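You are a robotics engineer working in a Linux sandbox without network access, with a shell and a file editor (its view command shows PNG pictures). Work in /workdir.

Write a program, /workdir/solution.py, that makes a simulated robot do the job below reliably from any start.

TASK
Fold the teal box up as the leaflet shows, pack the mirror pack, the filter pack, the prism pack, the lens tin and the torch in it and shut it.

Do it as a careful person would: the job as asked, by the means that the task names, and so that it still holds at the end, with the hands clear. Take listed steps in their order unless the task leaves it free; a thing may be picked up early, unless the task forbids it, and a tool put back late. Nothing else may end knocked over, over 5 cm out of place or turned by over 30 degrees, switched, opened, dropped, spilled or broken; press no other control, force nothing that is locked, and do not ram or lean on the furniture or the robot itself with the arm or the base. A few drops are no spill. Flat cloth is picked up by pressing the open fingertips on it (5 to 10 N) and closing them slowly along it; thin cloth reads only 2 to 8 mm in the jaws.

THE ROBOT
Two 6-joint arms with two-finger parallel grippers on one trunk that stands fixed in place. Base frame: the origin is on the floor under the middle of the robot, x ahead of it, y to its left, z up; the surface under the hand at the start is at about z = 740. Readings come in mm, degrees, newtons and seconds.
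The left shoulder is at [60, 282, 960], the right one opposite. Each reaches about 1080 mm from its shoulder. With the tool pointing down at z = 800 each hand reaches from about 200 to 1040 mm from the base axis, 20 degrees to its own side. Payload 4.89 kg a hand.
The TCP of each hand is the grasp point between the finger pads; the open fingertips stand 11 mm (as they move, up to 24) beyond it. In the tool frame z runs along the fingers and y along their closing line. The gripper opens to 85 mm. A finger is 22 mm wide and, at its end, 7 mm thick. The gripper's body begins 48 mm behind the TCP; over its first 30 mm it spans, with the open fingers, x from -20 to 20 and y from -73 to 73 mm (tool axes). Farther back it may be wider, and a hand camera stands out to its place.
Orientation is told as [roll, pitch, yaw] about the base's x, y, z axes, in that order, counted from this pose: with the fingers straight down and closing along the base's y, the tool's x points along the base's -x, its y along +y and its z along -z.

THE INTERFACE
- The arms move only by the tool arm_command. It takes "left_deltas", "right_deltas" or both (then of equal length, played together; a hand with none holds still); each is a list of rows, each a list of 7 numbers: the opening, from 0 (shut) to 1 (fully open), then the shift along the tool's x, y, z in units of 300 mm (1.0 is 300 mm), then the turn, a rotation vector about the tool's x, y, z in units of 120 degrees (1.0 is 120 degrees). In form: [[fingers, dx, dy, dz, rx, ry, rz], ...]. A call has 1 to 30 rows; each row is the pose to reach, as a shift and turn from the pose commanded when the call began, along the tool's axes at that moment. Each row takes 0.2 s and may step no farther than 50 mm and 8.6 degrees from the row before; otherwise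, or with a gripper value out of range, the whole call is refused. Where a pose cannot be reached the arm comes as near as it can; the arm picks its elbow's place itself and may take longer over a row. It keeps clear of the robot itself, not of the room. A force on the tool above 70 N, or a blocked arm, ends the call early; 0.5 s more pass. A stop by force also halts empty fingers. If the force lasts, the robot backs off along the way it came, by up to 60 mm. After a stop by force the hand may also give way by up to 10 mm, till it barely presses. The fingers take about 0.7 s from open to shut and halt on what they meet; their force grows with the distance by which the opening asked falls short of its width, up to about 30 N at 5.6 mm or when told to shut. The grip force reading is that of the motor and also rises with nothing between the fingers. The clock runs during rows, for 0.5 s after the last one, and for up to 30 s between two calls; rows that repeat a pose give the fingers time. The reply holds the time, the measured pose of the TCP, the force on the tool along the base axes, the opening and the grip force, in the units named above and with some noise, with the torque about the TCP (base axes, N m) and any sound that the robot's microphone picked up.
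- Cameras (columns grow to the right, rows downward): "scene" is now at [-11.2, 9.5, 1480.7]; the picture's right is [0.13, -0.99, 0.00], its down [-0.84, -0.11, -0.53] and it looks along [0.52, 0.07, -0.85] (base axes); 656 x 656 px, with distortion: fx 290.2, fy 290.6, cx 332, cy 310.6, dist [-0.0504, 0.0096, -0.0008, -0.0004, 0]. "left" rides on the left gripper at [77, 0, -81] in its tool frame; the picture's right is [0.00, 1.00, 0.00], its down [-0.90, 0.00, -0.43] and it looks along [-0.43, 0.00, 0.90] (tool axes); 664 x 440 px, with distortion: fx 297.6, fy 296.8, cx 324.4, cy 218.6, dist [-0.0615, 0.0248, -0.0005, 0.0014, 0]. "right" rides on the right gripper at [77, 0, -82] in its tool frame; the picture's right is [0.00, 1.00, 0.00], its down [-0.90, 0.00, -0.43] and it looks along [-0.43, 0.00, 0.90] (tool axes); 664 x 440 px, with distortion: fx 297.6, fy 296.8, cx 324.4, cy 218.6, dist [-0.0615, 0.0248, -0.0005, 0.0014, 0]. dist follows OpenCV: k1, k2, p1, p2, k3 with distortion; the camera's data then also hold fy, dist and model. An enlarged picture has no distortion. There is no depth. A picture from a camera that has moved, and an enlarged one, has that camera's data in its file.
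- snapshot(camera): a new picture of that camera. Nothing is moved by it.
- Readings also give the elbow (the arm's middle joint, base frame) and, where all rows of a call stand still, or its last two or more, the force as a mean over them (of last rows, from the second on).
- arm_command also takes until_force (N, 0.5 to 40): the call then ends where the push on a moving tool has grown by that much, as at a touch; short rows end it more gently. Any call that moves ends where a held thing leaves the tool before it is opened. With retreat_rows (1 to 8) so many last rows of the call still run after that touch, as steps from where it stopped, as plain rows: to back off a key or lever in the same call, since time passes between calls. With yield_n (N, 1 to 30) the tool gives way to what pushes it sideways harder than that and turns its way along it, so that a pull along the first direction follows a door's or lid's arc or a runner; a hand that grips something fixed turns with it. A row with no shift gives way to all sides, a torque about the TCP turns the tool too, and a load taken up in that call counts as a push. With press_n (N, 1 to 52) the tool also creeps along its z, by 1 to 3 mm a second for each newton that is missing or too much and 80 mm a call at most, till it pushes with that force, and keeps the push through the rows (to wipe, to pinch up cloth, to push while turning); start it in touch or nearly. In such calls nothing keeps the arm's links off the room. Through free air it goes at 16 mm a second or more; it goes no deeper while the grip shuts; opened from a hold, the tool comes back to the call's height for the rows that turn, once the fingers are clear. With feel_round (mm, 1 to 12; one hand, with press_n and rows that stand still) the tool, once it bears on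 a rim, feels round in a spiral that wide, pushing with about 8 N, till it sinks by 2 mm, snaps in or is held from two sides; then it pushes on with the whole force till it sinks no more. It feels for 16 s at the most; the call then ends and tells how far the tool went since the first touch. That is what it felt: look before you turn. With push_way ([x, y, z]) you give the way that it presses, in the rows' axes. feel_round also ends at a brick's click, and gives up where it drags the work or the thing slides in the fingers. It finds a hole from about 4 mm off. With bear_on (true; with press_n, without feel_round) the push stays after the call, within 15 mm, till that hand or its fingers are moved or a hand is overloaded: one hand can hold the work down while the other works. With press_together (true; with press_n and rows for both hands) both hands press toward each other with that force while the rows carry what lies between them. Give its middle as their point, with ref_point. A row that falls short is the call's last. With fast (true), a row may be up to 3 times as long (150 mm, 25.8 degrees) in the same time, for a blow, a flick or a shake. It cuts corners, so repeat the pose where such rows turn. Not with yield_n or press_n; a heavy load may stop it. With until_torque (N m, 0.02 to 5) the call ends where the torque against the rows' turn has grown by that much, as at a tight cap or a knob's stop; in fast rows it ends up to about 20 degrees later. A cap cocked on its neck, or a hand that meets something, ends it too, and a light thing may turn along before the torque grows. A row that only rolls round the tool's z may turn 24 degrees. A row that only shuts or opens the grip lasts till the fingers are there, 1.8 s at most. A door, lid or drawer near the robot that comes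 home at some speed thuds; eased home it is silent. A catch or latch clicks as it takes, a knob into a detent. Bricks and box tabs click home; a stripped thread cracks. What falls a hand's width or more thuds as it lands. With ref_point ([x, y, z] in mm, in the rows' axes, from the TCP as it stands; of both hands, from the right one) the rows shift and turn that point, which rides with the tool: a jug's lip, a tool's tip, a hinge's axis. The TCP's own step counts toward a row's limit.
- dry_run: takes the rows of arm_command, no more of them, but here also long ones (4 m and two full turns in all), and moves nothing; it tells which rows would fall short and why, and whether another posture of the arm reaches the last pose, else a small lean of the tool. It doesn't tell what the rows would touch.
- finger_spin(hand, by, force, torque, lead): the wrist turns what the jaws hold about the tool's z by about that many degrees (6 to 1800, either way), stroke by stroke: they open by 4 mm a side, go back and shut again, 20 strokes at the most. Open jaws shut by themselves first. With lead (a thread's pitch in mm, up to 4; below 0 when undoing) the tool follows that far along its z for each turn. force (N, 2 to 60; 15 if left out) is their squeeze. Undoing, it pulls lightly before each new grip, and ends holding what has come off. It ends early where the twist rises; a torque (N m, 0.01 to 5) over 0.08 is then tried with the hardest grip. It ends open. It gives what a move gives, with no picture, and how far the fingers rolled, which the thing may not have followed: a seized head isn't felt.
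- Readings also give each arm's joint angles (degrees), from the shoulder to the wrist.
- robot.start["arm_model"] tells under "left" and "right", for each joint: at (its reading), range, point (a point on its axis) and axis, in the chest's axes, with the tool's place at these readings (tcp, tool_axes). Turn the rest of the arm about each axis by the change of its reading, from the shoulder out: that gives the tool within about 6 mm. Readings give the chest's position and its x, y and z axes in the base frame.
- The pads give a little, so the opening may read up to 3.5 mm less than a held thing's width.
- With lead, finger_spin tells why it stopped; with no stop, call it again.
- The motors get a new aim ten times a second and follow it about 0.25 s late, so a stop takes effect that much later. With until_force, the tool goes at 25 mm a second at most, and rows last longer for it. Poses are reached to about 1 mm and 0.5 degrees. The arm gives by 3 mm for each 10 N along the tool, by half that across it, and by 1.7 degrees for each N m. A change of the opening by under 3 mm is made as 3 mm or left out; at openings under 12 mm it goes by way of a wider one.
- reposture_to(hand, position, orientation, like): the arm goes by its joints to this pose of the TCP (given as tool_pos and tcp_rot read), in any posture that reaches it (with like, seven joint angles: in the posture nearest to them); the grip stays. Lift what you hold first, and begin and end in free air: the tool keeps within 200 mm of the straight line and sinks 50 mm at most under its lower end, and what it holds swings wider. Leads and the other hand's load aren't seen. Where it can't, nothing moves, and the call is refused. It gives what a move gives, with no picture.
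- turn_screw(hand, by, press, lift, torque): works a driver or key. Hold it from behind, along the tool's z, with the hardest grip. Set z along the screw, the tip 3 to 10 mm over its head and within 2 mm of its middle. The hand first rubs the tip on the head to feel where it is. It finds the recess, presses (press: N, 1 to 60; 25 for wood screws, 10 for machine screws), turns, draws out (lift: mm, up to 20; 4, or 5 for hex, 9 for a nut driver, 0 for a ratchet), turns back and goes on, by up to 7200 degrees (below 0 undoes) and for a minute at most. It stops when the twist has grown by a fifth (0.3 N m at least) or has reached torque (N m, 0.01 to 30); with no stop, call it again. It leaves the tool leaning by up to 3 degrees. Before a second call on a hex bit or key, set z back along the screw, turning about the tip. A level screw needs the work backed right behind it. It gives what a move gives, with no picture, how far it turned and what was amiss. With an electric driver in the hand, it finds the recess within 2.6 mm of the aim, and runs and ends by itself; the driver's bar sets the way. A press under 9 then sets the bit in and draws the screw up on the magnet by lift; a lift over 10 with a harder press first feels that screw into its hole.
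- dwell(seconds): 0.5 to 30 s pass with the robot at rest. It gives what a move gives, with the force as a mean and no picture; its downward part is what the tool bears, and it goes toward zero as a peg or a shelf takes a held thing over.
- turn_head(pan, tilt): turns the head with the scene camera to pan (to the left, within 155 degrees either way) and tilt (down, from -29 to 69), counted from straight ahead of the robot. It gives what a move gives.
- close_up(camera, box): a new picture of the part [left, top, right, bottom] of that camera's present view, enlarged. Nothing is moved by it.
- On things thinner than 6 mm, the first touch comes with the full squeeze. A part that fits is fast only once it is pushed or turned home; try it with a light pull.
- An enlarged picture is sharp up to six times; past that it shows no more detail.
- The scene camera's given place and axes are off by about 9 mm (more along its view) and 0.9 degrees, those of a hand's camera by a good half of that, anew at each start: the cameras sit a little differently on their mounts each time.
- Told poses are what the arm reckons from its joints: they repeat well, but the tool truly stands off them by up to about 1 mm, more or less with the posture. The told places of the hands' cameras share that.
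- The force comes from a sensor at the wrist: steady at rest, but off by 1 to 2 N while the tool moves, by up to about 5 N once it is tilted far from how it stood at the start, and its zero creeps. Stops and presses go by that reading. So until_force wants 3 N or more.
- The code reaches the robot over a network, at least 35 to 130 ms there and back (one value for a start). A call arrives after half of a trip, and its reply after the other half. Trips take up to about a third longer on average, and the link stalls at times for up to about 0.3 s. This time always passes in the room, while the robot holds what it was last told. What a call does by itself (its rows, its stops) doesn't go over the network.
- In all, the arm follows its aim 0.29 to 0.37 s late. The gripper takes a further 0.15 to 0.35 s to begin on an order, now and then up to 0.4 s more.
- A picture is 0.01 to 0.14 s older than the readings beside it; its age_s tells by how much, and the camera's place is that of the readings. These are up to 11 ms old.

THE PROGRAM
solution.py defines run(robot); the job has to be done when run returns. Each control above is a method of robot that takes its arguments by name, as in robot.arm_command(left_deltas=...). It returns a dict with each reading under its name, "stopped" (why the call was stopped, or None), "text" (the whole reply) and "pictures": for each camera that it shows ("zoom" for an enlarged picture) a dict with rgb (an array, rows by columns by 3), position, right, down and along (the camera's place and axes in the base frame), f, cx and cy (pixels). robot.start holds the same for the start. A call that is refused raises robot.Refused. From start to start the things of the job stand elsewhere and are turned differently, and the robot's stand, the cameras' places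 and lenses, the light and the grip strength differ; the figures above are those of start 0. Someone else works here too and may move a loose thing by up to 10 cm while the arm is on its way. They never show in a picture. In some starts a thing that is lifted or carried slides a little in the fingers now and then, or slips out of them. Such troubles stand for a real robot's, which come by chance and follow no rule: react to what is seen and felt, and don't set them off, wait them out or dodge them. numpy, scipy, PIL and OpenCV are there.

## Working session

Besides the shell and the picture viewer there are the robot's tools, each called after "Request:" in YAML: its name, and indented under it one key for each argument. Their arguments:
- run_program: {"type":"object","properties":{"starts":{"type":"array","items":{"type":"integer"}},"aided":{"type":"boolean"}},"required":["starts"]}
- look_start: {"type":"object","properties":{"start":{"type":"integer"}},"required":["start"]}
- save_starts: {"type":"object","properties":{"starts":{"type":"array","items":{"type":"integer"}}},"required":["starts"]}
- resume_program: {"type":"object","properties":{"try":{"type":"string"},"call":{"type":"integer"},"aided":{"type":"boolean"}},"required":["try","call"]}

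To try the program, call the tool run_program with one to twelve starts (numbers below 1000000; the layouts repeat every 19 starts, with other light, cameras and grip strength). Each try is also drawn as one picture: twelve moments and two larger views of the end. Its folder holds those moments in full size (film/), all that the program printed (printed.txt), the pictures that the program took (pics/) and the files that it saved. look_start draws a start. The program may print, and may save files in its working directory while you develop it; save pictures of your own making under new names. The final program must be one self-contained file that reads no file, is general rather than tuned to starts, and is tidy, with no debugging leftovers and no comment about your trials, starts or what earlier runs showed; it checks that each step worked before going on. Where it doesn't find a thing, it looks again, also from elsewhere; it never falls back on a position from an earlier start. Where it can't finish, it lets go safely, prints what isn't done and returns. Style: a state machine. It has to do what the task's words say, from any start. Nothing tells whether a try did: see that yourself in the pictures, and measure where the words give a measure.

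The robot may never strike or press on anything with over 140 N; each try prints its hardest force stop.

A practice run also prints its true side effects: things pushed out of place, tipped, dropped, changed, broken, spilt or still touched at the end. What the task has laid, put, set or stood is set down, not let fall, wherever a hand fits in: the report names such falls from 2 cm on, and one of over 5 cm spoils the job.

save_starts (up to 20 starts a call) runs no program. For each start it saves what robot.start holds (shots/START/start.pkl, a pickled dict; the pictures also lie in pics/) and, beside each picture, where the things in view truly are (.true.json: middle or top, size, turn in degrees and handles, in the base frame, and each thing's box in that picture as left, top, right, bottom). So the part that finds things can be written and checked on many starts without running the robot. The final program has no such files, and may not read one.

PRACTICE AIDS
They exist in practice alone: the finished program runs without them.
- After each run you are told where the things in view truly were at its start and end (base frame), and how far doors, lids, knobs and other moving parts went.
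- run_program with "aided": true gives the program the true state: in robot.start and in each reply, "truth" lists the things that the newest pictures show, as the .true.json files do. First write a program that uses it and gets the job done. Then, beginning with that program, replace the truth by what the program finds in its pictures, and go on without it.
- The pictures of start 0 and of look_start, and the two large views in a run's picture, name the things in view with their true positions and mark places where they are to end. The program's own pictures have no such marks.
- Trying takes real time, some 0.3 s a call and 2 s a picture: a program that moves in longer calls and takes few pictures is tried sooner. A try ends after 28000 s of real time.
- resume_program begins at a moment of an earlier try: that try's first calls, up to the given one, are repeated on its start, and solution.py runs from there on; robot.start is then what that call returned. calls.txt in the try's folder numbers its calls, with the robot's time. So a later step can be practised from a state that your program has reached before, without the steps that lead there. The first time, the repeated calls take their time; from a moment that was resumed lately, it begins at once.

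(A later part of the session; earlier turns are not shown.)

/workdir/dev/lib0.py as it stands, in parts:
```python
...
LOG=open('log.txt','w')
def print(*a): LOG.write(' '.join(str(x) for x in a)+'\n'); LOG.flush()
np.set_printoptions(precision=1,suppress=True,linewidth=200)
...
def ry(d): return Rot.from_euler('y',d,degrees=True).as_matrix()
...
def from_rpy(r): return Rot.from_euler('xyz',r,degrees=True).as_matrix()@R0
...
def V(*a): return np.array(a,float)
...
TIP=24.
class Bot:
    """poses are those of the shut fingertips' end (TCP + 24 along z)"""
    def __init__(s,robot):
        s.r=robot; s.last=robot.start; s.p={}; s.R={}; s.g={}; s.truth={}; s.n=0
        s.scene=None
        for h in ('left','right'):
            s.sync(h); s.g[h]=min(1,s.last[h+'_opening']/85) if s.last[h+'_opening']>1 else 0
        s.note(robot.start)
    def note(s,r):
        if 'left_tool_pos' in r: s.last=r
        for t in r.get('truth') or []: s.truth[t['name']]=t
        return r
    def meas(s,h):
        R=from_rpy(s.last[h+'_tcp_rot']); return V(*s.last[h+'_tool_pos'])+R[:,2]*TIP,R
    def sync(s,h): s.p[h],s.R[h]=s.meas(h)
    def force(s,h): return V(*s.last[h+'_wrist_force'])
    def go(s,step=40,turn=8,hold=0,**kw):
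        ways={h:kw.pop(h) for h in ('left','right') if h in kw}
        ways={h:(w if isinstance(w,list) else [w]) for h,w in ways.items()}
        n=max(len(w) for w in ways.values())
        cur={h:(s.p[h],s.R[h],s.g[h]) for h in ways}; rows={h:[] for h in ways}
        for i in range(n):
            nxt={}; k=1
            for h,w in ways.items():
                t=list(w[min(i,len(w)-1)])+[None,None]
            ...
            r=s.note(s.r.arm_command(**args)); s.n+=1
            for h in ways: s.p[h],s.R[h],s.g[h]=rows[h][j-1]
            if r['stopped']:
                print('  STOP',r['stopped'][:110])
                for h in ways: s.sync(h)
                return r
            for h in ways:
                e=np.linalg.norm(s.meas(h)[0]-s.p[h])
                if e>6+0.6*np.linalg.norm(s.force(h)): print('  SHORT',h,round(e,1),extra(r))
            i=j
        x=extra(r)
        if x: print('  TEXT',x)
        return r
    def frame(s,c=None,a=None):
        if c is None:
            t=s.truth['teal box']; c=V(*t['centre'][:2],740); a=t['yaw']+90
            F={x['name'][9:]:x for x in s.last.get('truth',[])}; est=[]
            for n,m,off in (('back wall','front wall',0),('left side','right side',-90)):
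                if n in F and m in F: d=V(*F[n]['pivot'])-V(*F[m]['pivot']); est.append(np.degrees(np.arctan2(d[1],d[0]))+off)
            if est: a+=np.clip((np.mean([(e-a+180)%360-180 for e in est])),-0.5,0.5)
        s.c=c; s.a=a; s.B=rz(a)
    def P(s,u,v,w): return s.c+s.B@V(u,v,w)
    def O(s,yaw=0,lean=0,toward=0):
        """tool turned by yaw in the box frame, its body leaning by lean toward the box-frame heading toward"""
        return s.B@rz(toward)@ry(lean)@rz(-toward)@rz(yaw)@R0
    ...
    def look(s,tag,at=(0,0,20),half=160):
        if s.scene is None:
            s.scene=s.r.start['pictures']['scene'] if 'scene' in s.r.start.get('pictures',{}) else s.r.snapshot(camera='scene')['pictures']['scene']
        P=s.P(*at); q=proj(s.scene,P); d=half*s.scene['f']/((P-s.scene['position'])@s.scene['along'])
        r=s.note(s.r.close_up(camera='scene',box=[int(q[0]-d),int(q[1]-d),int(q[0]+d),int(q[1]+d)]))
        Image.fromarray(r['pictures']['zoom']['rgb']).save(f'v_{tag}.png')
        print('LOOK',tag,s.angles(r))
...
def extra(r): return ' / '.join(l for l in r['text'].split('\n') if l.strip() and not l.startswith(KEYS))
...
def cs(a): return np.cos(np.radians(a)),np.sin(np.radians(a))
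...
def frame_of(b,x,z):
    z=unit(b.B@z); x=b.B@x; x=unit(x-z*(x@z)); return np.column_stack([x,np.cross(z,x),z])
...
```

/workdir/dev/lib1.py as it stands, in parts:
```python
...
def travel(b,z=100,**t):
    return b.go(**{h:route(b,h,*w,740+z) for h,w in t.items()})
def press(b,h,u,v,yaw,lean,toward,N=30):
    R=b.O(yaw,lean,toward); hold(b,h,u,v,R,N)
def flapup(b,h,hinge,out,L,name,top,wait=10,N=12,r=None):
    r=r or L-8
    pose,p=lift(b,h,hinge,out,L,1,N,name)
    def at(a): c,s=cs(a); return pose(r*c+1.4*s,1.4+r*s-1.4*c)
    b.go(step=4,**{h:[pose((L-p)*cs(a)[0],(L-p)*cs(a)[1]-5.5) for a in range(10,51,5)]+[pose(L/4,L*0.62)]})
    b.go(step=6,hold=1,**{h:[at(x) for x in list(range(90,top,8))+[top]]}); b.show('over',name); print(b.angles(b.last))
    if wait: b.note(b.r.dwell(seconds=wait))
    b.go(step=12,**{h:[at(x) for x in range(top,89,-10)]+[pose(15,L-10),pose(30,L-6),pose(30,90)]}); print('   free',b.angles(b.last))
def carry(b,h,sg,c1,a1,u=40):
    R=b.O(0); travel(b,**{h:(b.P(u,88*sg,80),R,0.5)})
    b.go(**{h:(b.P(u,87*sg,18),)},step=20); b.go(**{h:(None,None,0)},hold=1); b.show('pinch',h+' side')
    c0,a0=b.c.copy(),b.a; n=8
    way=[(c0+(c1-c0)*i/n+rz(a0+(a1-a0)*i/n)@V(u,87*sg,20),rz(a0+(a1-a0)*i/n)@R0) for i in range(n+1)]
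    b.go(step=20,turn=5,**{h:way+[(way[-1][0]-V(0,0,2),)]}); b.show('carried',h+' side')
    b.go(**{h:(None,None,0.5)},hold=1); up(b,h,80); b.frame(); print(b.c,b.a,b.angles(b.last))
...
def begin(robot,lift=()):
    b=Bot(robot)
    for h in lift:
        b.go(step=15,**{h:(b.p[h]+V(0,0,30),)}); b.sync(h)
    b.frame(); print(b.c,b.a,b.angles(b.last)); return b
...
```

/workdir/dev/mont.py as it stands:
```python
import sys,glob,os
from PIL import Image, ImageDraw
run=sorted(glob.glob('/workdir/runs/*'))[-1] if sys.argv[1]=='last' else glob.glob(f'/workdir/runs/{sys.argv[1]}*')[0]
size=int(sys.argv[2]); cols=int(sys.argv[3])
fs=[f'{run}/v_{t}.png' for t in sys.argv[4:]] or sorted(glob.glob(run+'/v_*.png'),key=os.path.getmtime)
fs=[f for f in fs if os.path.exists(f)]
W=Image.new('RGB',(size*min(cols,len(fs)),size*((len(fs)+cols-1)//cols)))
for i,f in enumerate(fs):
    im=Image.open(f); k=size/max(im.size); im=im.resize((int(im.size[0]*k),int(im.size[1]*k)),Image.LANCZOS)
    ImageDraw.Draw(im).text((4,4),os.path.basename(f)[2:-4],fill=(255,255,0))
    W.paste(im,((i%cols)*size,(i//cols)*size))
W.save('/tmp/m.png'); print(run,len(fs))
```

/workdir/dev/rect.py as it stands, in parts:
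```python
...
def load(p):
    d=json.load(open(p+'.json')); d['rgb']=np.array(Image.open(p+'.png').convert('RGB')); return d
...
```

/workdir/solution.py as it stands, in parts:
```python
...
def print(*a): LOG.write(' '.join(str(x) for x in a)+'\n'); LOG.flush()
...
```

View /workdir/start0/pics/000_scene.png

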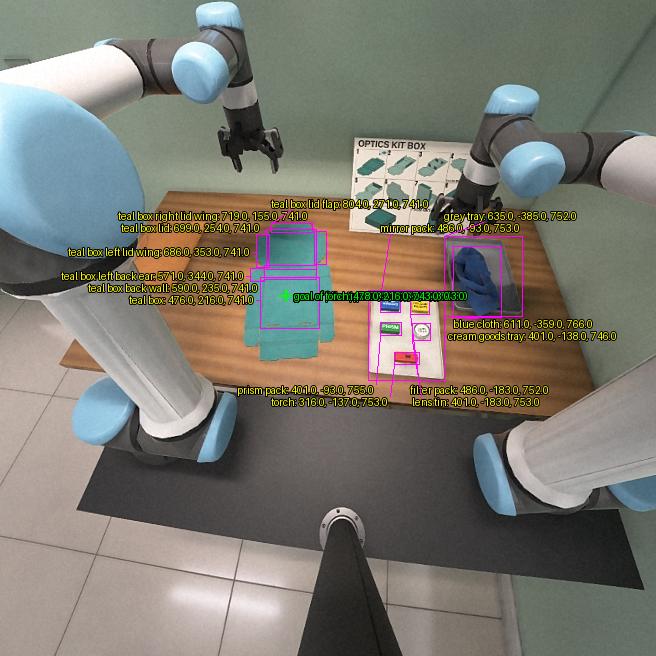

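```bash
cd /workdir; ls runs/00[0-3]*/ runs/00[0-3]*/pics | head -80; cat runs/023_start0/log.txt | head -30
```

```text
runs/002_start1/:
calls.txt
film
film.png
pics
printed.txt
solution.py

runs/002_start1/pics:
000_left.json
000_left.png
000_right.json
000_right.png
000_scene.json
000_scene.png
001_zoom.json
001_zoom.png
002_zoom.json
002_zoom.png
003_zoom.json
003_zoom.png
004_zoom.json
004_zoom.png

runs/003_start0/:
calls.txt
film
film.png
pics
printed.txt
solution.py
v_a40.png
v_edge.png
v_l40.png

runs/003_start0/pics:
000_left.json
000_left.png
000_right.json
000_right.png
000_scene.json
000_scene.png
012_zoom.json
012_zoom.png
022_zoom.json
022_zoom.png
023_left.json
023_left.png
[518. 291. 740.] 0.15569352013741877 back wall -0, front wall 89, inner wall 90, left back ear 85, left lid wing 0, left side 89, lid 0, right back ear 87, right front ear 90, right side 89, wall top 89 | box [518.0, 291.0, 742.0] -90.0 tilt 0
hold t=367.1  | l 369.0,-1.3,101.6 F -0.2,0.7,0.3 g85.2 | r -56.0,-29.8,19.3 F -0.2,-1.5,32.2
push t=372.1 back wall=-0.3 | l 366.2,-0.6,-10.4 F 9.3,1.7,0.2 g85.2 | r -56.2,-29.7,19.2 F -0.8,-1.5,31.9
A up t=373.8 back wall=0.3 | l 365.9,0.3,-7.0 F 8.3,2.0,0.2 g85.2 | r -56.3,-29.7,19.2 F -1.4,-1.4,32.3
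B in t=376.3 back wall=0.2 | l 366.0,-0.3,-7.3 F 8.8,-0.4,0.7 g85.2 | r -56.5,-29.7,19.2 F -1.6,-1.1,31.9
both t=378.6 back wall=0.3 | l 362.9,-0.5,-9.8 F 10.1,1.1,0.4 g84.8 | r -56.9,-29.8,19.3 F -2.3,-1.7,32.2
arc20 bw=6 l=16 llw=0 rlw=0 lbe=85 rbe=87 ls=89 rs=89 | tip 347.4,-0.7,66.4 F 9.2,1.0,2.8 g 85.2 0.4
arc60 bw=14 l=53 llw=0 rlw=0 lbe=85 rbe=87 ls=89 rs=89 | tip 231.4,-0.8,192.5 F 0.4,0.2,-0.3 g 84.8 0.1
arc90 bw=-0 l=13 llw=0 rlw=0 lbe=85 rbe=87 ls=89 rs=89 | tip 102.8,-0.4,227.1 F 0.8,0.3,0.1 g 85.2 0.0
top bw=-0 l=13 llw=0 rlw=0 lbe=85 rbe=87 ls=89 rs=89 | tip -22.6,0.2,186.2 F 0.2,-0.0,0.1 g 85.2 0.0
LOOK lidtop back wall -0, front wall 90, inner wall 90, left back ear 85, left side 89, lid 13, right back ear 87, right front ear 90, right lid wing 0, right side 89, wall top 89 | box [517.0, 292.0, 742.0] -89.0 tilt 0
free bw=-0 l=13 lf=1 lbe=85 rbe=87 ls=89 rs=89 | tip 221.5,-1.0,287.3 F -0.2,-0.4,0.1 g 85.2 0.1
LOOK rest back wall -0, front wall 90, inner wall 90, left back ear 85, left side 89, lid 13, lid flap 1, right back ear 87, right front ear 90, right side 89, wall top 89 | box [518.0, 292.0, 742.0] -89.0 tilt 0
  SHORT left 198.9 left hand out of reach, approached as far as the arm can: row 9 (row 9: joint 3 at its end (1 is at the shoulder); short by 5.0 mm and 2.0 degrees)
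  SHORT left 198.6 
  SHORT left 160.2 
near bw=-0 lf=1 llw=0 lbe=85 rbe=87 ls=89 rs=89 | tip 278.4,72.6,189.3 F 0.4,2.2,-1.2 g 68.0 0.0
  SHORT left 161.2 
pinch bw=-0 lf=1 llw=0 lbe=85 rbe=87 ls=89 rs=89 | tip 278.4,72.6,190.3 F 0.5,2.0,-1.8 g 0.0 23.9
  SHORT left 153.1 
roll60 bw=-0 lf=1 llw=0 lbe=85 rbe=87 ls=89 rs=89 | tip 275.6,51.7,200.0 F -0.5,1.6,-0.2 g 0.0 23.8
  SHORT left 147.6 
roll100 bw=-0 l=13 lf=1 lbe=85 rbe=87 ls=89 rs=89 | tip 282.8,36.8,196.9 F -1.2,2.2,1.6 g 0.0 24.5
  SHORT left 149.5 left hand out of reach, approached as far as the arm can: row 1 (row 1: joint 3 at its end (1 is at the shoulder); short by 3.0 mm and 4.0 degrees)
  TEXT left hand out of reach, approached as far as the arm can: row 1 (row 1: joint 3 at its end (1 is at the shoulder); short by 3.0 mm and 4.0 degrees)
roll130 bw=-0 l=13 lf=1 lbe=85 rbe=87 ls=89 rs=89 | tip 283.6,35.8,196.4 F -1.5,1.7,1.7 g 0.0 24.5
LOOK leftwing back wall -0, front wall 90, inner wall 90, left back ear 85, left side 89, lid 13, lid flap 1, right back ear 87, right front ear 90, right side 89, wall top 89 | box [518.0, 292.0, 742.0] -89.0 tilt 0
  SHORT left 148.0 
  SHORT left 147.4 
  SHORT left 170.6 
```

View /workdir/runs/022_start0/v_end.png

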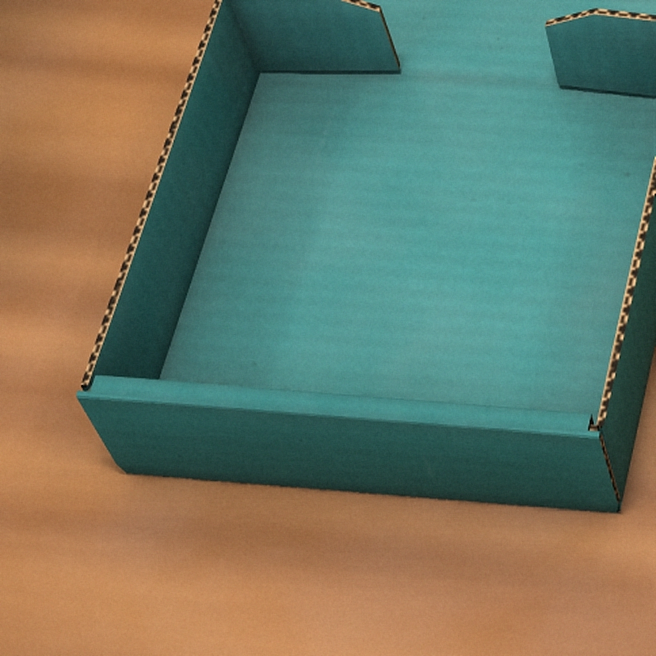

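```bash
cd /workdir; python3 -c "
from PIL import Image
W=Image.new('RGB',(1312,656))
for i,n in enumerate((1,2)):
    W.paste(Image.open(f'runs/002_start1/pics/00{n}_zoom.png'),(656*i,0))
W.save('/tmp/m.png')"; cat runs/002_start1/solution.py | tail -20; python3 -c "
import json
d=json.load(open('shots/0/pics/000_scene.true.json'))
for t in (d if isinstance(d,list) else d.get('things',d)): print(t)
" | cut -c1-420
```

```text
import numpy as np
from PIL import Image
def run(robot):
    def save(r,n):
        for c,p in r['pictures'].items():
            Image.fromarray(p['rgb']).save(f'{n}_{c}.png')
    r=robot.close_up(camera='scene',box=[380,45,600,215]); print(r['text'])
    r=robot.close_up(camera='scene',box=[395,60,495,150]); print(r['text'])
    r=robot.close_up(camera='scene',box=[485,70,585,160]); print(r['text'])
    r=robot.close_up(camera='scene',box=[180,170,390,380]); print(r['text'])
    print({k:(v if k!='rgb' else v.shape) for k,v in r['pictures']['zoom'].items()})
    print([m for m in dir(robot)])
    print(r.get('truth'))
{'name': 'teal box', 'centre': [476.0, 216.0, 741.0], 'size': [173.0, 183.0, 3.0], 'yaw': -80.0, 'tilt': 0, 'foot_top_z': [740.0, 743.0], 'box': [260, 277, 319, 328]}
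{'name': 'mirror pack', 'centre': [486.0, -93.0, 753.0], 'size': [55.0, 40.0, 18.0], 'yaw': -90.0, 'tilt': 0, 'foot_top_z': [744.0, 762.0], 'box': [380, 297, 400, 312]}
{'name': 'teal box inside', 'top': [478.0, 216.0, 743.0], 'size': [146.0, 146.0], 'yaw': -80.0}
{'name': 'filter pack', 'centre': [486.0, -183.0, 752.0], 'size': [50.0, 36.0, 17.0], 'yaw': -90.0, 'tilt': 0, 'foot_top_z': [744.0, 761.0], 'box': [410, 300, 429, 314]}
{'name': 'prism pack', 'centre': [401.0, -93.0, 755.0], 'size': [56.0, 26.0, 22.0], 'yaw': -90.0, 'tilt': 0, 'foot_top_z': [744.0, 766.0], 'box': [380, 322, 401, 335]}
{'name': 'lens tin', 'centre': [401.0, -183.0, 753.0], 'size': [46.0, 46.0, 19.0], 'yaw': -90.0, 'tilt': 0, 'foot_top_z': [744.0, 763.0], 'box': [412, 323, 430, 340]}
{'name': 'torch', 'centre': [316.0, -137.0, 753.0], 'size': [62.0, 26.0, 18.0], 'yaw': -90.0, 'tilt': 0, 'foot_top_z': [744.0, 762.0], 'box': [394, 352, 419, 364]}
{'name': 'blue cloth', 'centre': [611.0, -359.0, 766.0], 'corners': [[458.0, -349.0, 767.0], [489.0, -419.0, 765.0], [710.0, -400.0, 747.0], [686.0, -301.0, 755.0]], 'top_z': 801.0, 'own_corners': [[733.0, -355.0, 745.0], [625.0, -395.0, 745.0], [490.0, -385.0, 764.0], [623.0, -365.0, 792.0]], 'lies_open': 0.2, 'box': [453, 246, 501, 317]}
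{'name': 'cream goods tray', 'centre': [401.0, -138.0, 746.0], 'size': [200.0, 270.0, 12.0], 'yaw': -90.0, 'tilt': 0, 'foot_top_z': [740.0, 752.0], 'box': [368, 290, 444, 380]}
{'name': 'grey tray', 'centre': [635.0, -385.0, 752.0], 'size': [300.0, 200.0, 25.0], 'yaw': 180.0, 'tilt': 0, 'foot_top_z': [740.0, 765.0], 'box': [444, 236, 522, 316]}
{'name': 'teal box lid', 'centre': [699.0, 254.0, 741.0], 'moves': 'turns', 'axis': [0.17, -0.99, 0.0], 'pivot': [614.0, 239.0, 741.0], 'now': 0.0, 'shut_open': [90.0, 0.0], 'box': [266, 229, 316, 269]}
{'name': 'teal box left lid wing', 'centre': [686.0, 353.0, 741.0], 'handles': [[694.0, 368.0, 741.0]], 'moves': 'turns', 'axis': [0.99, 0.17, 0.0], 'pivot': [686.0, 334.0, 741.0], 'now': 0.0, 'shut_open': [90.0, 0.0], 'box': [256, 234, 269, 267]}
{'name': 'teal box back wall', 'centre': [590.0, 235.0, 741.0], 'moves': 'turns', 'axis': [0.17, -0.99, 0.0], 'pivot': [566.0, 231.0, 741.0], 'now': -0.0, 'shut_open': [90.0, 0.0], 'box': [264, 265, 316, 279]}
{'name': 'teal box left back ear', 'centre': [571.0, 344.0, 741.0], 'handles': [[593.0, 338.0, 741.0]], 'moves': 'turns', 'axis': [0.17, -0.99, 0.0], 'pivot': [545.0, 340.0, 741.0], 'now': 0.0, 'shut_open': [90.0, 0.0], 'box': [250, 268, 264, 281]}
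{'name': 'teal box right lid wing', 'centre': [719.0, 155.0, 741.0], 'handles': [[732.0, 144.0, 741.0]], 'moves': 'turns', 'axis': [-0.99, -0.17, 0.0], 'pivot': [713.0, 173.0, 741.0], 'now': 0.0, 'shut_open': [90.0, 0.0], 'box': [314, 231, 326, 264]}
{'name': 'teal box lid flap', 'centre': [804.0, 271.0, 741.0], 'handles': [[816.0, 273.0, 741.0]], 'moves': 'turns', 'axis': [0.17, -0.99, 0.0], 'pivot': [784.0, 268.0, 741.0], 'now': 0.0, 'shut_open': [90.0, 0.0], 'box': [271, 223, 312, 232]}
```

View /tmp/m.png

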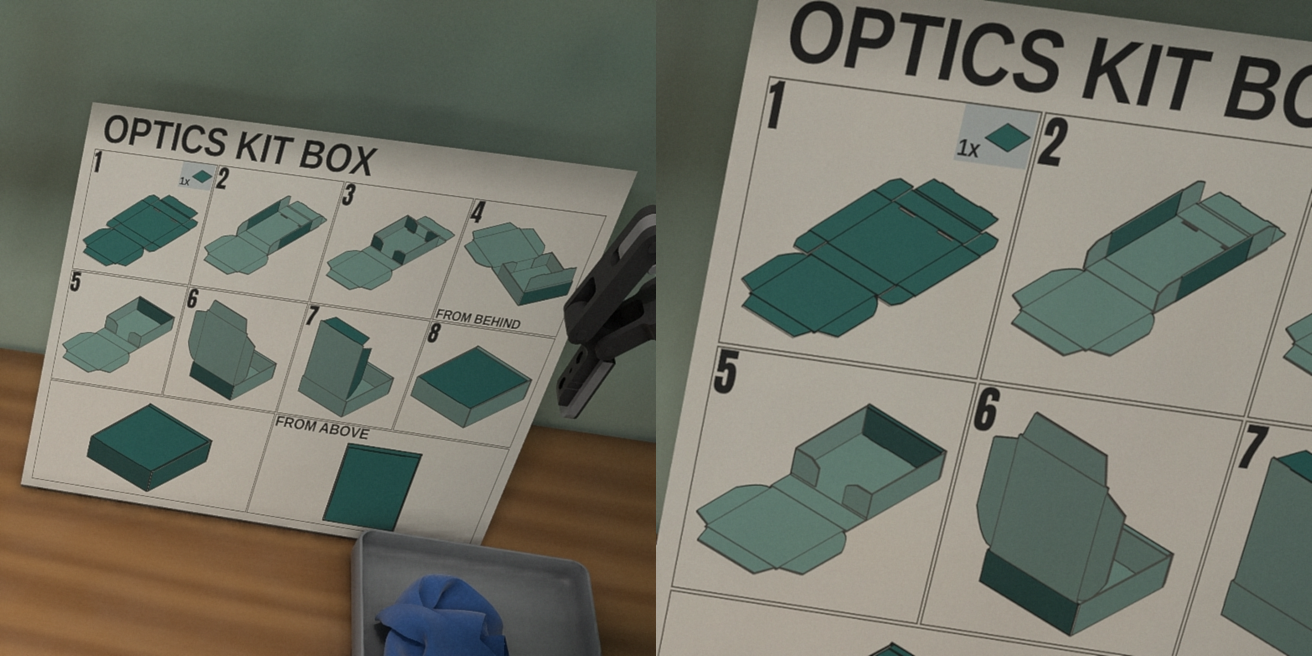

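```bash
cd /workdir
cat > dev/e10.py <<'E'
def wgrip(b,be,lean0=40,u=250,th=85,g=0,back=0):
    """pinch on the standing left wing, back wall and lid raised together by be"""
    Q=ry(-be); c,s=cs(th); d=V(0,c,s); c,s=cs(lean0); a=d*c+V(s,0,0)
    p=V(91.5,0,1.4)+Q@(V(u-91.5,82,0)+d*20+a*back)
    return (b.P(*p),frame_of(b,Q@V(1,0,0),-Q@a),g)
def run(robot):
    b=begin(robot)
    travel(b,right=(b.P(-100,-250,150),b.O(90),0))
    carry(b,'left',1,V(385,290,740),0)
    travel(b,left=(b.P(248,150,100),b.O(-90),1),right=(b.P(226,-30,100),b.O(90,20,-90),0))
    press(b,'right',226,-30,90,20,-90); flapup(b,'left',(248,82),(0,1),39,'left lid wing',142)
    travel(b,left=(b.P(380,0,100),b.O(180),1),right=(b.P(175,-25,100),b.O(90,20,-120),0)); b.frame()
    press(b,'right',175,-25,90,20,-120); flapup(b,'left',(312.5,0),(1,0),40.5,'lid flap',150)
    travel(b,right=(b.P(248,-150,100),b.O(90),1),left=(b.P(226,25,100),b.O(-90,20,90),0)); b.frame()
    press(b,'left',226,25,-90,20,90); flapup(b,'right',(248,-82),(0,-1),39,'right lid wing',142)
    travel(b,left=(b.P(226,200,150),b.O(0),0.5),right=(b.P(0,-30,100),b.O(90,20,-90),0)); b.frame()
    b.look('creased',(150,0,20),230); print('calls',b.n)
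E
cat dev/lib0.py dev/lib1.py dev/e10.py > solution.py
```

```text
(no output)
```

Request:
resume_program:
  try: "022_start0"
  call: 133
  aided: true

```text
start 0: the program ran to its end; ended at 519 s after 60 calls; force stops 0; side effects: none; picture: runs/024_start0/film.png
truly, at the start (base frame, mm): teal box middle [476.0, 216.0, 741.0], turned -80.0 degrees; mirror pack middle [486.0, -93.0, 753.0], turned -90.0 degrees; teal box inside top [478.0, 216.0, 743.0], turned -80.0 degrees; filter pack middle [486.0, -183.0, 752.0], turned -90.0 degrees; prism pack middle [401.0, -93.0, 755.0], turned -90.0 degrees; lens tin middle [401.0, -183.0, 753.0], turned -90.0 degrees; torch middle [316.0, -137.0, 753.0], turned -90.0 degrees; blue cloth middle [611.0, -359.0, 766.0], its own corners [[733.0, -355.0, 745.0], [625.0, -395.0, 745.0], [490.0, -385.0, 764.0], [623.0, -365.0, 792.0]], 20% lying open; cream goods tray middle [401.0, -138.0, 746.0], turned -90.0 degrees; grey tray middle [635.0, -385.0, 752.0], turned 180.0 degrees; teal box lid middle [699.0, 254.0, 741.0], turned to 0.0 degrees (shut 90.0, open 0.0); teal box left lid wing middle [686.0, 353.0, 741.0], turned to 0.0 degrees (shut 90.0, open 0.0); teal box back wall middle [590.0, 235.0, 741.0], turned to -0.0 degrees (shut 90.0, open 0.0); teal box left back ear middle [571.0, 344.0, 741.0], turned to 0.0 degrees (shut 90.0, open 0.0); teal box right lid wing middle [719.0, 155.0, 741.0], turned to 0.0 degrees (shut 90.0, open 0.0); teal box lid flap middle [804.0, 271.0, 741.0], turned to 0.0 degrees (shut 90.0, open 0.0)
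truly, at the end (base frame, mm): teal box middle [386.0, 294.0, 742.0], turned -89.0 degrees; mirror pack middle [486.0, -93.0, 753.0], turned -90.0 degrees; teal box inside top [387.0, 294.0, 743.0], turned -89.0 degrees; prism pack middle [401.0, -93.0, 755.0], turned -90.0 degrees; torch middle [316.0, -137.0, 753.0], turned -90.0 degrees; teal box right back ear middle [476.0, 236.0, 766.0], turned to 87.0 degrees (shut 90.0, open 0.0); teal box lid flap middle [718.0, 301.0, 742.0], turned to 0.2 degrees (shut 90.0, open 0.0); teal box back wall middle [501.0, 297.0, 742.0], turned to -0.0 degrees (shut 90.0, open 0.0); teal box lid middle [612.0, 299.0, 741.0], turned to 0.0 degrees (shut 90.0, open 0.0); teal box left back ear middle [475.0, 356.0, 766.0], turned to 85.1 degrees (shut 90.0, open 0.0); teal box right lid wing middle [617.0, 198.0, 742.0], turned to 0.4 degrees (shut 90.0, open 0.0); teal box left lid wing middle [613.0, 383.0, 760.0], turned to 82.9 degrees (shut 90.0, open 0.0); teal box right side middle [387.0, 208.0, 766.0], turned to 89.1 degrees (shut 90.0, open 0.0); teal box left side middle [384.0, 381.0, 766.0], turned to 89.7 degrees (shut 90.0, open 0.0); teal box wall top middle [297.0, 293.0, 790.0], turned to 88.9 degrees (shut 90.0, open 0.0); teal box inner wall middle [301.0, 293.0, 766.0], turned to 90.2 degrees (shut 90.0, open 0.0)
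truly, parts that move: teal box lid turns from 90 (shut) to 0 (open) degrees: 0 at the start, 0 to 0.1 on the way, 0 at the end; teal box left lid wing turns from 90 (shut) to 0 (open) degrees: 0 at the start, 0 to 139.6 on the way, 82.9 at the end; teal box back wall turns from 90 (shut) to 0 (open) degrees: -0 at the start, -0.2 to -0 on the way, -0 at the end; teal box left back ear turns from 90 (shut) to 0 (open) degrees: 0 at the start, 0 to 85.1 on the way, 85.1 at the end; teal box right lid wing turns from 90 (shut) to 0 (open) degrees: 0 at the start, 0 to 0.4 on the way, 0.4 at the end; teal box lid flap turns from 90 (shut) to 0 (open) degrees: 0 at the start, 0 to 0.2 on the way, 0.2 at the end; teal box left side turns from 90 (shut) to 0 (open) degrees: 89.4 at the start, 89.4 to 89.8 on the way, 89.7 at the end; teal box right side turns from 90 (shut) to 0 (open) degrees: 89.2 at the start, 89.1 to 89.2 on the way, 89.1 at the end
```

```bash
cd /workdir; cat $(ls -d runs/* | tail -1)/log.txt | cut -c1-260; python3 dev/mont.py last 656 1
```

```text
[518. 291. 740.] 0.0 back wall -0, left back ear 85, left lid wing 0, left side 89, right back ear 87, right front ear 90, right side 89, wall top 89 | box [518.0, 291.0, 742.0] -90.0 tilt 0
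pinch t=367.7 left side=89.6 | l 40.6,86.9,17.3 F 0.0,-0.1,0.9 g2.9 | r -100.4,-250.2,150.6 F 0.7,-0.8,-0.7
carried t=370.4 left side=89.8 | l -92.9,86.6,17.2 F 0.1,0.2,1.2 g2.9 | r -100.4,-250.2,150.6 F 0.5,-0.5,-0.9
[385. 291. 740.] 0.0 back wall -0, front wall 89, inner wall 90, left back ear 85, left side 90, right back ear 87, right front ear 90, right side 89, wall top 89 | box [385.0, 291.0, 742.0] -90.0 tilt 0
hold t=384.9  | l 247.7,149.5,100.2 F -0.1,0.0,0.2 g85.2 | r 224.8,-29.6,5.8 F -2.0,-1.3,27.4
push t=390.8 left lid wing=0.2 | l 248.5,136.3,-12.5 F -1.8,16.4,0.9 g85.2 | r 225.0,-30.2,5.7 F -2.0,-3.2,27.8
A up t=392.6 left lid wing=6.7 | l 247.3,135.5,-10.6 F -0.5,14.9,-1.0 g84.8 | r 225.1,-30.3,5.7 F -2.3,-3.2,27.8
B in t=395.5 left lid wing=6.4 | l 249.0,132.3,-10.7 F 6.1,3.2,-1.4 g85.2 | r 225.0,-30.2,5.7 F -2.1,-3.4,27.5
both t=398.0 left lid wing=5.5 | l 248.9,131.8,-12.8 F 1.7,14.0,1.4 g85.2 | r 225.0,-30.4,5.7 F -2.3,-3.8,27.7
over t=404.1 left lid wing=138.9 | l 248.1,70.6,8.6 F 0.2,4.3,3.2 g85.2 | r 225.4,-31.6,5.7 F -2.8,-5.2,27.7
back wall -0, left back ear 85, left lid wing 139, left side 90, lid 0, lid flap 0, right back ear 87, right lid wing 0, right side 89 | box [385.0, 287.0, 742.0] -89.0 tilt 0
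   free back wall -0, left back ear 85, left lid wing 83, left side 90, lid 0, lid flap 0, right back ear 87, right lid wing 0, right side 89 | box [385.0, 287.0, 742.0] -89.0 tilt 0
  TEXT left hand out of reach, approached as far as the arm can: row 17 (row 17: joint 6 at its end (1 is at the shoulder); short by 3.0 mm and 4.0 degrees)
hold t=435.5  | l 377.2,2.8,101.0 F -0.6,0.1,0.4 g85.2 | r 173.6,-25.5,5.5 F -0.2,-1.7,28.0
  SHORT left 15.1 left hand out of reach, approached as far as the arm can: row 1 (row 1: joint 6 at its end (1 is at the shoulder); short by 3.0 mm and 1.0 degrees)
  TEXT left hand out of reach, approached as far as the arm can: row 1 (row 1: joint 6 at its end (1 is at the shoulder); short by 3.0 mm and 1.0 degrees)
  SHORT left 16.1 
push t=441.6 lid flap=0.2 | l 360.4,6.7,1.2 F 0.3,-0.2,0.4 g85.2 | r 173.6,-25.5,5.5 F 0.3,-1.6,28.1
  SHORT left 14.9 left hand out of reach, approached as far as the arm can: row 3 (row 3: joint 6 at its end (1 is at the shoulder); short by 3.0 mm and 2.0 degrees)
  TEXT left hand out of reach, approached as far as the arm can: row 3 (row 3: joint 6 at its end (1 is at the shoulder); short by 3.0 mm and 2.0 degrees)
A up t=442.9 lid flap=0.2 | l 360.2,8.7,2.3 F -0.3,-0.1,0.1 g85.2 | r 173.6,-25.5,5.6 F 0.3,-1.9,28.1
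  SHORT left 14.1 
B in t=445.8 lid flap=0.2 | l 360.8,7.8,2.0 F -0.6,0.4,0.5 g85.2 | r 173.6,-25.5,5.5 F 0.2,-1.8,28.2
  SHORT left 15.0 
both t=448.4 lid flap=0.2 | l 355.9,8.5,-0.7 F 0.1,-0.1,0.0 g85.2 | r 173.6,-25.5,5.5 F 0.4,-1.4,28.0
  SHORT left 18.2 
  SHORT left 23.3 
over t=454.8 lid flap=0.2 | l 293.9,19.8,17.7 F 0.5,-0.0,0.4 g85.2 | r 173.6,-25.4,5.5 F 0.3,-1.6,28.1
back wall -0, left back ear 85, left lid wing 83, left side 90, lid 0, lid flap 0, right back ear 87, right lid wing 0, right side 89 | box [385.0, 287.0, 742.0] -89.0 tilt 0
  SHORT left 17.8 
   free back wall -0, left back ear 85, left lid wing 83, left side 90, lid 0, lid flap 0, right back ear 87, right lid wing 0, right side 89 | box [385.0, 287.0, 742.0] -89.0 tilt 0
  SHORT left 113.9 left hand out of reach, approached as far as the arm can: row 5 (row 5: joint 6 at its end (1 is at the shoulder); short by 9.0 mm and 7.0 degrees)
  SHORT right 120.4 left hand out of reach, approached as far as the arm can: row 5 (row 5: joint 6 at its end (1 is at the shoulder); short by 9.0 mm and 7.0 degrees)
  TEXT left hand out of reach, approached as far as the arm can: row 5 (row 5: joint 6 at its end (1 is at the shoulder); short by 9.0 mm and 7.0 degrees)
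  SHORT left 140.3 
  SHORT left 146.9 
  SHORT left 150.0 
  SHORT left 152.6 
  SHORT left 156.9 
  SHORT left 159.6 
hold t=482.5  | l 379.2,12.8,0.2 F -13.6,-3.3,27.4 | r 185.2,-47.5,100.8 F 0.3,0.4,-0.4 g85.2
  SHORT right 136.3 
  SHORT right 140.5 
  SHORT right 138.9 
push t=488.4 right lid wing=0.4 | l 379.2,12.8,0.2 F -13.1,-3.1,27.1 | r 200.3,-1.6,-1.7 F 0.4,-2.3,2.5 g85.5
  SHORT right 139.0 
A up t=490.1 right lid wing=0.4 | l 379.3,12.8,0.2 F -13.0,-3.3,27.1 | r 200.2,-1.8,1.4 F -0.0,-0.9,2.7 g86.1
  SHORT right 139.0 
B in t=493.0 right lid wing=0.4 | l 379.3,12.8,0.2 F -13.3,-3.6,26.9 | r 200.5,-1.8,0.7 F 1.0,0.2,1.5 g85.5
  SHORT right 139.2 
both t=495.5 right lid wing=0.4 | l 379.3,12.9,0.2 F -12.8,-3.5,26.5 | r 200.5,3.1,-0.6 F 0.2,-0.6,1.6 g85.2
  SHORT right 134.8 
  SHORT right 135.9 
over t=501.6 right lid wing=0.4 | l 379.4,12.9,0.2 F -12.8,-3.5,26.9 | r 195.8,53.7,32.7 F 0.5,0.2,-0.4 g85.2
back wall -0, left back ear 85, left lid wing 83, left side 90, lid 0, lid flap 0, right back ear 87, right lid wing 0, right side 89 | box [386.0, 294.0, 742.0] -89.0 tilt 0
  SHORT right 123.7 
   free back wall -0, left back ear 85, left lid wing 83, left side 90, lid 0, lid flap 0, right back ear 87, right lid wing 0, right side 89 | box [386.0, 294.0, 742.0] -89.0 tilt 0
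  SHORT left 214.9 left hand out of reach, approached as far as the arm can: row 5 (row 5: joint 6 at its end (1 is at the shoulder); short by 13.0 mm and 7.0 degrees)
  SHORT right 165.0 left hand out of reach, approached as far as the arm can: row 5 (row 5: joint 6 at its end (1 is at the shoulder); short by 13.0 mm and 7.0 degrees)
  TEXT left hand out of reach, approached as far as the arm can: row 5 (row 5: joint 6 at its end (1 is at the shoulder); short by 13.0 mm and 7.0 degrees)
LOOK creased back wall -0, inner wall 90, left back ear 85, left lid wing 83, left side 90, lid 0, lid flap 0, right back ear 87, right lid wing 0, right side 89, wall top 89 | box [386.0, 294.0, 742.0] -89.0 tilt 0
calls 55
/workdir/runs/024_start0 1
```

```bash
cd /workdir; python3 -c "
import pickle
s=pickle.load(open('shots/0/start.pkl','rb'))
for h in ('left','right'):
    m=s['arm_model'][h]
    print(h)
    for k,v in m.items():
        if k=='joints':
            for j in v: print(j)
        else: print(k,v)
"; grep -n "" runs/024_start0/calls.txt | sed -n '130,165p' | cut -c1-150
```

```text
left
at [-0.14, 14.24, 0.0, 83.84, 98.1, 89.99, -0.13]
range [[-170.0, 170.0], [-95.0, 112.0], [0.0, 0.0], [2.0, 164.0], [-66.0, 273.0], [-170.0, 170.0], [-175.0, 175.0]]
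point [[60.0, 420.0, 0.0], [60.3, 282.0, 0.0], [60.3, 282.0, 0.0], [164.5, 413.3, 411.9], [552.6, 414.2, 356.9], [553.0, 287.2, 356.9], [653.0, 287.4, 256.9]]
axis [[0.0, 0.0, -1.0], [-0.0025, 1.0, 0.0], [0.0, 0.0, 0.0], [-0.0025, 1.0, 0.0], [0.0025, -1.0, 0.0], [1.0, 0.0025, 0.0004], [-0.0004, 0.0002, 1.0]]
slides [False, False, False, False, False, False, False]
tcp [653.1, 287.4, 114.9]
tool_axes [[-1.0, -0.0002, -0.0004], [-0.0002, 1.0, -0.0002], [0.0004, -0.0002, -1.0]]
right
at [7.24, 7.24, 0.0, 104.52, 111.77, 90.02, 7.22]
range [[-170.0, 170.0], [-95.0, 112.0], [0.0, 0.0], [2.0, 164.0], [-66.0, 273.0], [-170.0, 170.0], [-175.0, 175.0]]
point [[60.0, -420.0, 0.0], [42.6, -283.1, 0.0], [42.6, -283.1, 0.0], [112.2, -406.3, 421.6], [473.4, -360.4, 276.3], [457.4, -234.4, 276.3], [556.6, -221.9, 176.4]]
axis [[0.0, 0.0, 1.0], [-0.126, 0.992, 0.0], [0.0, 0.0, 0.0], [-0.126, 0.992, 0.0], [0.126, -0.992, 0.0], [-0.992, -0.126, -0.0003], [0.0003, -0.0003, -1.0]]
slides [False, False, False, False, False, False, False]
tcp [556.7, -221.9, 34.3]
tool_axes [[-1.0, -0.0004, -0.0003], [-0.0004, 1.0, -0.0003], [0.0003, -0.0003, -1.0]]
130:130 355.8 s dwell
131:131 358.8 s arm_command
132:132 358.9 s snapshot
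133:133 359.0 s close_up
134:134 360.9 s arm_command
135:135 364.4 s arm_command
136:136 366.0 s arm_command
137:137 367.7 s arm_command
138:138 370.4 s arm_command
139:139 372.1 s arm_command
140:140 374.1 s arm_command
141:141 377.6 s arm_command
142:142 379.3 s arm_command
143:143 381.2 s arm_command
144:144 382.6 s arm_command
145:145 383.7 s arm_command
146:146 384.9 s arm_command
147:147 386.3 s arm_command
148:148 388.9 s arm_command
149:149 390.8 s arm_command
150:150 392.6 s arm_command
151:151 395.5 s arm_command
152:152 398.0 s arm_command
153:153 401.3 s arm_command
154:154 404.1 s arm_command
155:155 414.7 s dwell
156:156 418.4 s arm_command
157:157 424.0 s arm_command
158:158 428.1 s arm_command
159:159 429.8 s arm_command
160:160 431.8 s arm_command
161:161 433.3 s arm_command
162:162 434.4 s arm_command
163:163 435.5 s arm_command
164:164 437.7 s arm_command
165:165 439.5 s arm_command
```

```bash
cd /workdir; cat > dev/ik.py <<'E'
def ik(h,tip,R):
    """joint angles of the usual posture, wrist centre and elbow; None if out of reach"""
    sg=1 if h=='left' else -1; z=R[:,2]; W=tip-z*(242+TIP); d=W-V(60,420*sg,960); r=np.hypot(d[0],d[1])
    if r<140: return None
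    pan=np.arctan2(d[1],d[0])+sg*np.arcsin(133/r); f=V(np.cos(pan),np.sin(pan),0); n=V(-f[1],f[0],0)
    a=np.cross(z,n); a/=np.linalg.norm(a); w=d-100*a; x,y=w@f,w[2]; D=np.hypot(x,y)
    c=(D*D-425**2-392**2)/(2*425*392)
    q4=np.degrees(np.arccos(np.clip(c,-1,1)))
    q2=np.degrees(np.arctan2(x,y)-np.arctan2(392*np.sin(np.radians(q4)),425+392*np.clip(c,-1,1)))
    A=np.degrees(np.arctan2(a@f,a[2])); q5=(q2+q4+90-A+76)%360-76
    q6=90+sg*np.degrees(np.arcsin(np.clip(z@n,-1,1)))
    q7=np.degrees(np.arctan2(np.cross(a,-R[:,0])@-z,a@-R[:,0]))*sg
    return dict(q=np.array([-sg*np.degrees(pan),q2,q4,q5,q6,q7]),D=D,W=W,r=r)
E
python3 - <<'E'
import pickle,sys
sys.path.insert(0,'dev')
import os; os.chdir('/tmp')
exec(open('/workdir/dev/lib0.py').read().replace("def print","def _print")); exec(open('/workdir/dev/ik.py').read())
for k in (0,3,7):
  s=pickle.load(open(f'/workdir/shots/{k}/start.pkl','rb'))
  for h in ('left','right'):
    R=from_rpy(s[h+'_tcp_rot']); tip=V(*s[h+'_tool_pos'])+R[:,2]*TIP
    print(h,ik(h,tip,R)['q'],s[h+'_joint angles'],s['chest position'])
E
python3 - <<'E'
import re
s=open('/workdir/dev/lib0.py').read()
s=s.replace("""if e>6+0.6*np.linalg.norm(s.force(h)): print('  SHORT',h,round(e,1),extra(r))""","""if e>6+0.6*np.linalg.norm(s.force(h)) or 'out of reach' in r['text']:
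                    print('  SHORT',h,round(e,1),extra(r),r[h+'_joint angles']); raise Abort""")
s=s.replace("class Bot:","class Abort(Exception): pass\nclass Bot:")
open('/workdir/dev/lib0.py','w').write(s)
E
cat > dev/tail.py <<'E'
_run=run
def run(robot):
    try: _run(robot)
    except Abort: print('ABORT')
E
cat > dev/mk.sh <<'E'
#!/bin/bash
cd /workdir; cat dev/lib0.py dev/ik.py dev/lib1.py dev/lib2.py dev/$1.py dev/tail.py > solution.py; python3 -m py_compile solution.py
E
chmod +x dev/mk.sh; touch dev/lib2.py
cat > dev/log.sh <<'E'
#!/bin/bash
cd /workdir; cat $(ls -d runs/* | tail -1)/log.txt | cut -c1-${1:-220}
E
chmod +x dev/log.sh
```

```text
left [-0.  14.3 83.8 98.1 90.  -0. ] [-0.1, 14.2, 0.0, 83.8, 98.1, 90.0, -0.1] [0.2, -0.1, 960.0]
right [  7.4   7.3 104.5 111.8  90.    7.4] [7.2, 7.2, 0.0, 104.5, 111.8, 90.0, 7.2] [0.2, -0.1, 960.0]
left [  7.7  14.2  89.7 103.9  90.    7.7] [7.7, 14.2, 0.0, 89.6, 103.8, 90.0, 7.7] [-0.0, -0.2, 960.1]
right [ -4.7  10.2 100.5 110.7  90.   -4.7] [-4.9, 10.1, 0.0, 100.6, 110.7, 90.0, -4.8] [-0.0, -0.2, 960.1]
left [  8.4   0.6 105.5 106.1  90.    8.4] [8.3, 0.6, 0.0, 105.6, 106.2, 90.0, 8.3] [-0.2, -0.0, 960.1]
right [ -1.8  12.1  95.3 107.4  90.   -1.8] [-1.9, 12.1, 0.0, 95.3, 107.4, 90.0, -1.9] [-0.2, -0.0, 960.1]
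```

```bash
cd /workdir; sed -i 's/def flapup(b,h,hinge,out,L,name,top,wait=10,N=12,r=None):/def flapup(b,h,hinge,out,L,name,top,wait=10,N=12,r=None,cam=1):/; s/pose,p=lift(b,h,hinge,out,L,1,N,name)/pose,p=lift(b,h,hinge,out,L,cam,N,name)/' dev/lib1.py
cat > dev/e10.py <<'E'
def run(robot):
    b=begin(robot,lift=['right'])
    travel(b,left=(b.P(380,0,100),b.O(0),1),right=(b.P(175,-25,100),b.O(90,20,-120),0)); b.frame()
    press(b,'right',175,-25,90,20,-120,35); flapup(b,'left',(312.5,0),(1,0),40.5,'lid flap',150,cam=-1,N=9)
    travel(b,right=(b.P(248,-150,100),b.O(90),1),left=(b.P(226,25,100),b.O(-90,20,90),0)); b.frame()
    press(b,'left',226,25,-90,20,90,35); flapup(b,'right',(248,-82),(0,-1),39,'right lid wing',142,N=9)
    travel(b,left=(b.P(226,200,150),b.O(0),0.5),right=(b.P(0,-30,100),b.O(90,20,-90),0)); b.frame()
    b.look('creased',(150,0,20),230); print('calls',b.n)
E
dev/mk.sh e10
```

```text
(no output)
```

Request:
resume_program:
  try: "024_start0"
  call: 156
  aided: true

```text
start 0: the program ran to its end; ended at 420 s after 1 calls; force stops 0; side effects: none; picture: runs/025_start0/film.png
truly, at the start (base frame, mm): teal box middle [476.0, 216.0, 741.0], turned -80.0 degrees; mirror pack middle [486.0, -93.0, 753.0], turned -90.0 degrees; teal box inside top [478.0, 216.0, 743.0], turned -80.0 degrees; filter pack middle [486.0, -183.0, 752.0], turned -90.0 degrees; prism pack middle [401.0, -93.0, 755.0], turned -90.0 degrees; lens tin middle [401.0, -183.0, 753.0], turned -90.0 degrees; torch middle [316.0, -137.0, 753.0], turned -90.0 degrees; blue cloth middle [611.0, -359.0, 766.0], its own corners [[733.0, -355.0, 745.0], [625.0, -395.0, 745.0], [490.0, -385.0, 764.0], [623.0, -365.0, 792.0]], 20% lying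 open; cream goods tray middle [401.0, -138.0, 746.0], turned -90.0 degrees; grey tray middle [635.0, -385.0, 752.0], turned 180.0 degrees; teal box lid middle [699.0, 254.0, 741.0], turned to 0.0 degrees (shut 90.0, open 0.0); teal box left lid wing middle [686.0, 353.0, 741.0], turned to 0.0 degrees (shut 90.0, open 0.0); teal box back wall middle [590.0, 235.0, 741.0], turned to -0.0 degrees (shut 90.0, open 0.0); teal box left back ear middle [571.0, 344.0, 741.0], turned to 0.0 degrees (shut 90.0, open 0.0); teal box right lid wing middle [719.0, 155.0, 741.0], turned to 0.0 degrees (shut 90.0, open 0.0); teal box lid flap middle [804.0, 271.0, 741.0], turned to 0.0 degrees (shut 90.0, open 0.0)
truly, at the end (base frame, mm): teal box middle [384.0, 287.0, 742.0], turned -89.0 degrees; mirror pack middle [486.0, -93.0, 753.0], turned -90.0 degrees; teal box inside top [386.0, 287.0, 743.0], turned -89.0 degrees; prism pack middle [401.0, -93.0, 755.0], turned -90.0 degrees; lens tin middle [401.0, -183.0, 753.0], turned -90.0 degrees; torch middle [316.0, -137.0, 753.0], turned -90.0 degrees; teal box lid middle [611.0, 289.0, 741.0], turned to 0.0 degrees (shut 90.0, open 0.0); teal box right lid wing middle [615.0, 189.0, 742.0], turned to 0.3 degrees (shut 90.0, open 0.0); teal box left lid wing middle [613.0, 374.0, 760.0], turned to 83.0 degrees (shut 90.0, open 0.0); teal box back wall middle [500.0, 288.0, 742.0], turned to -0.0 degrees (shut 90.0, open 0.0); teal box lid flap middle [717.0, 290.0, 742.0], turned to 0.2 degrees (shut 90.0, open 0.0); teal box right back ear middle [475.0, 228.0, 766.0], turned to 87.1 degrees (shut 90.0, open 0.0); teal box left back ear middle [474.0, 348.0, 766.0], turned to 85.1 degrees (shut 90.0, open 0.0); teal box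 right side middle [385.0, 200.0, 766.0], turned to 89.2 degrees (shut 90.0, open 0.0); teal box left side middle [384.0, 374.0, 766.0], turned to 89.8 degrees (shut 90.0, open 0.0); teal box inner wall middle [300.0, 286.0, 766.0], turned to 90.2 degrees (shut 90.0, open 0.0)
truly, parts that move: teal box lid turns from 90 (shut) to 0 (open) degrees: 0 at the start, 0 to 0.1 on the way, 0 at the end; teal box left lid wing turns from 90 (shut) to 0 (open) degrees: 0 at the start, 0 to 139.6 on the way, 83 at the end; teal box back wall turns from 90 (shut) to 0 (open) degrees: -0 at the start, -0.2 to -0 on the way, -0 at the end; teal box left back ear turns from 90 (shut) to 0 (open) degrees: 0 at the start, 0 to 85.1 on the way, 85.1 at the end; teal box right lid wing turns from 90 (shut) to 0 (open) degrees: 0 at the start, 0 to 0.3 on the way, 0.3 at the end; teal box lid flap turns from 90 (shut) to 0 (open) degrees: 0 at the start, 0 to 0.2 on the way, 0.2 at the end; teal box left side turns from 90 (shut) to 0 (open) degrees: 89.4 at the start, 89.4 to 89.8 on the way, 89.8 at the end; teal box right side turns from 90 (shut) to 0 (open) degrees: 89.2 at the start, 89.2 to 89.2 on the way, 89.2 at the end
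```

```bash
cd /workdir; dev/log.sh; python3 dev/mont.py last 656 1; tail -2 $(ls -d runs/* | tail -1)/calls.txt
```

```text
  SHORT right 16.9  [37.5, 57.7, 0.0, 62.9, 132.7, 74.3, -51.0]
ABORT
156 418.4 s arm_command
157 419.5 s arm_commandTraceback (most recent call last):
    fh = fp.fileno()
         ^^^^^^^^^
AttributeError: '_idat' object has no attribute 'fileno'

During handling of the above exception, another exception occurred:

Traceback (most recent call last):
  File "/workdir/dev/mont.py", line 12, in <module>
    W.save('/tmp/m.png'); print(run,len(fs))
    ~~~~~~^^^^^^^^^^^^^^
ValueError: cannot write empty image
```

```bash
cd /workdir; python3 - <<'E'
s=open('/workdir/dev/lib0.py').read()
s=s.replace("def go(s,step=40,turn=8,hold=0,**kw):","def go(s,step=40,turn=8,hold=0,check=True,**kw):").replace("if e>6+0.6*np.linalg.norm(s.force(h)) or 'out of reach' in r['text']:","if check and (e>7+0.6*np.linalg.norm(s.force(h)) or 'out of reach' in r['text']):")
open('/workdir/dev/lib0.py','w').write(s)
s=open('/workdir/dev/lib1.py').read()
s=s.replace("b.go(step=15,**{h:(b.p[h]+V(0,0,30),)}); b.sync(h)","b.go(step=15,check=False,**{h:(b.p[h]+V(0,0,30),)}); b.sync(h)")
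open('/workdir/dev/lib1.py','w').write(s)
s=open('/workdir/dev/mont.py').read()
s=s.replace("W=Image.new","if not fs: sys.exit('no pictures')\nW=Image.new")
open('/workdir/dev/mont.py','w').write(s)
E
dev/mk.sh e10
```

```text
(no output)
```

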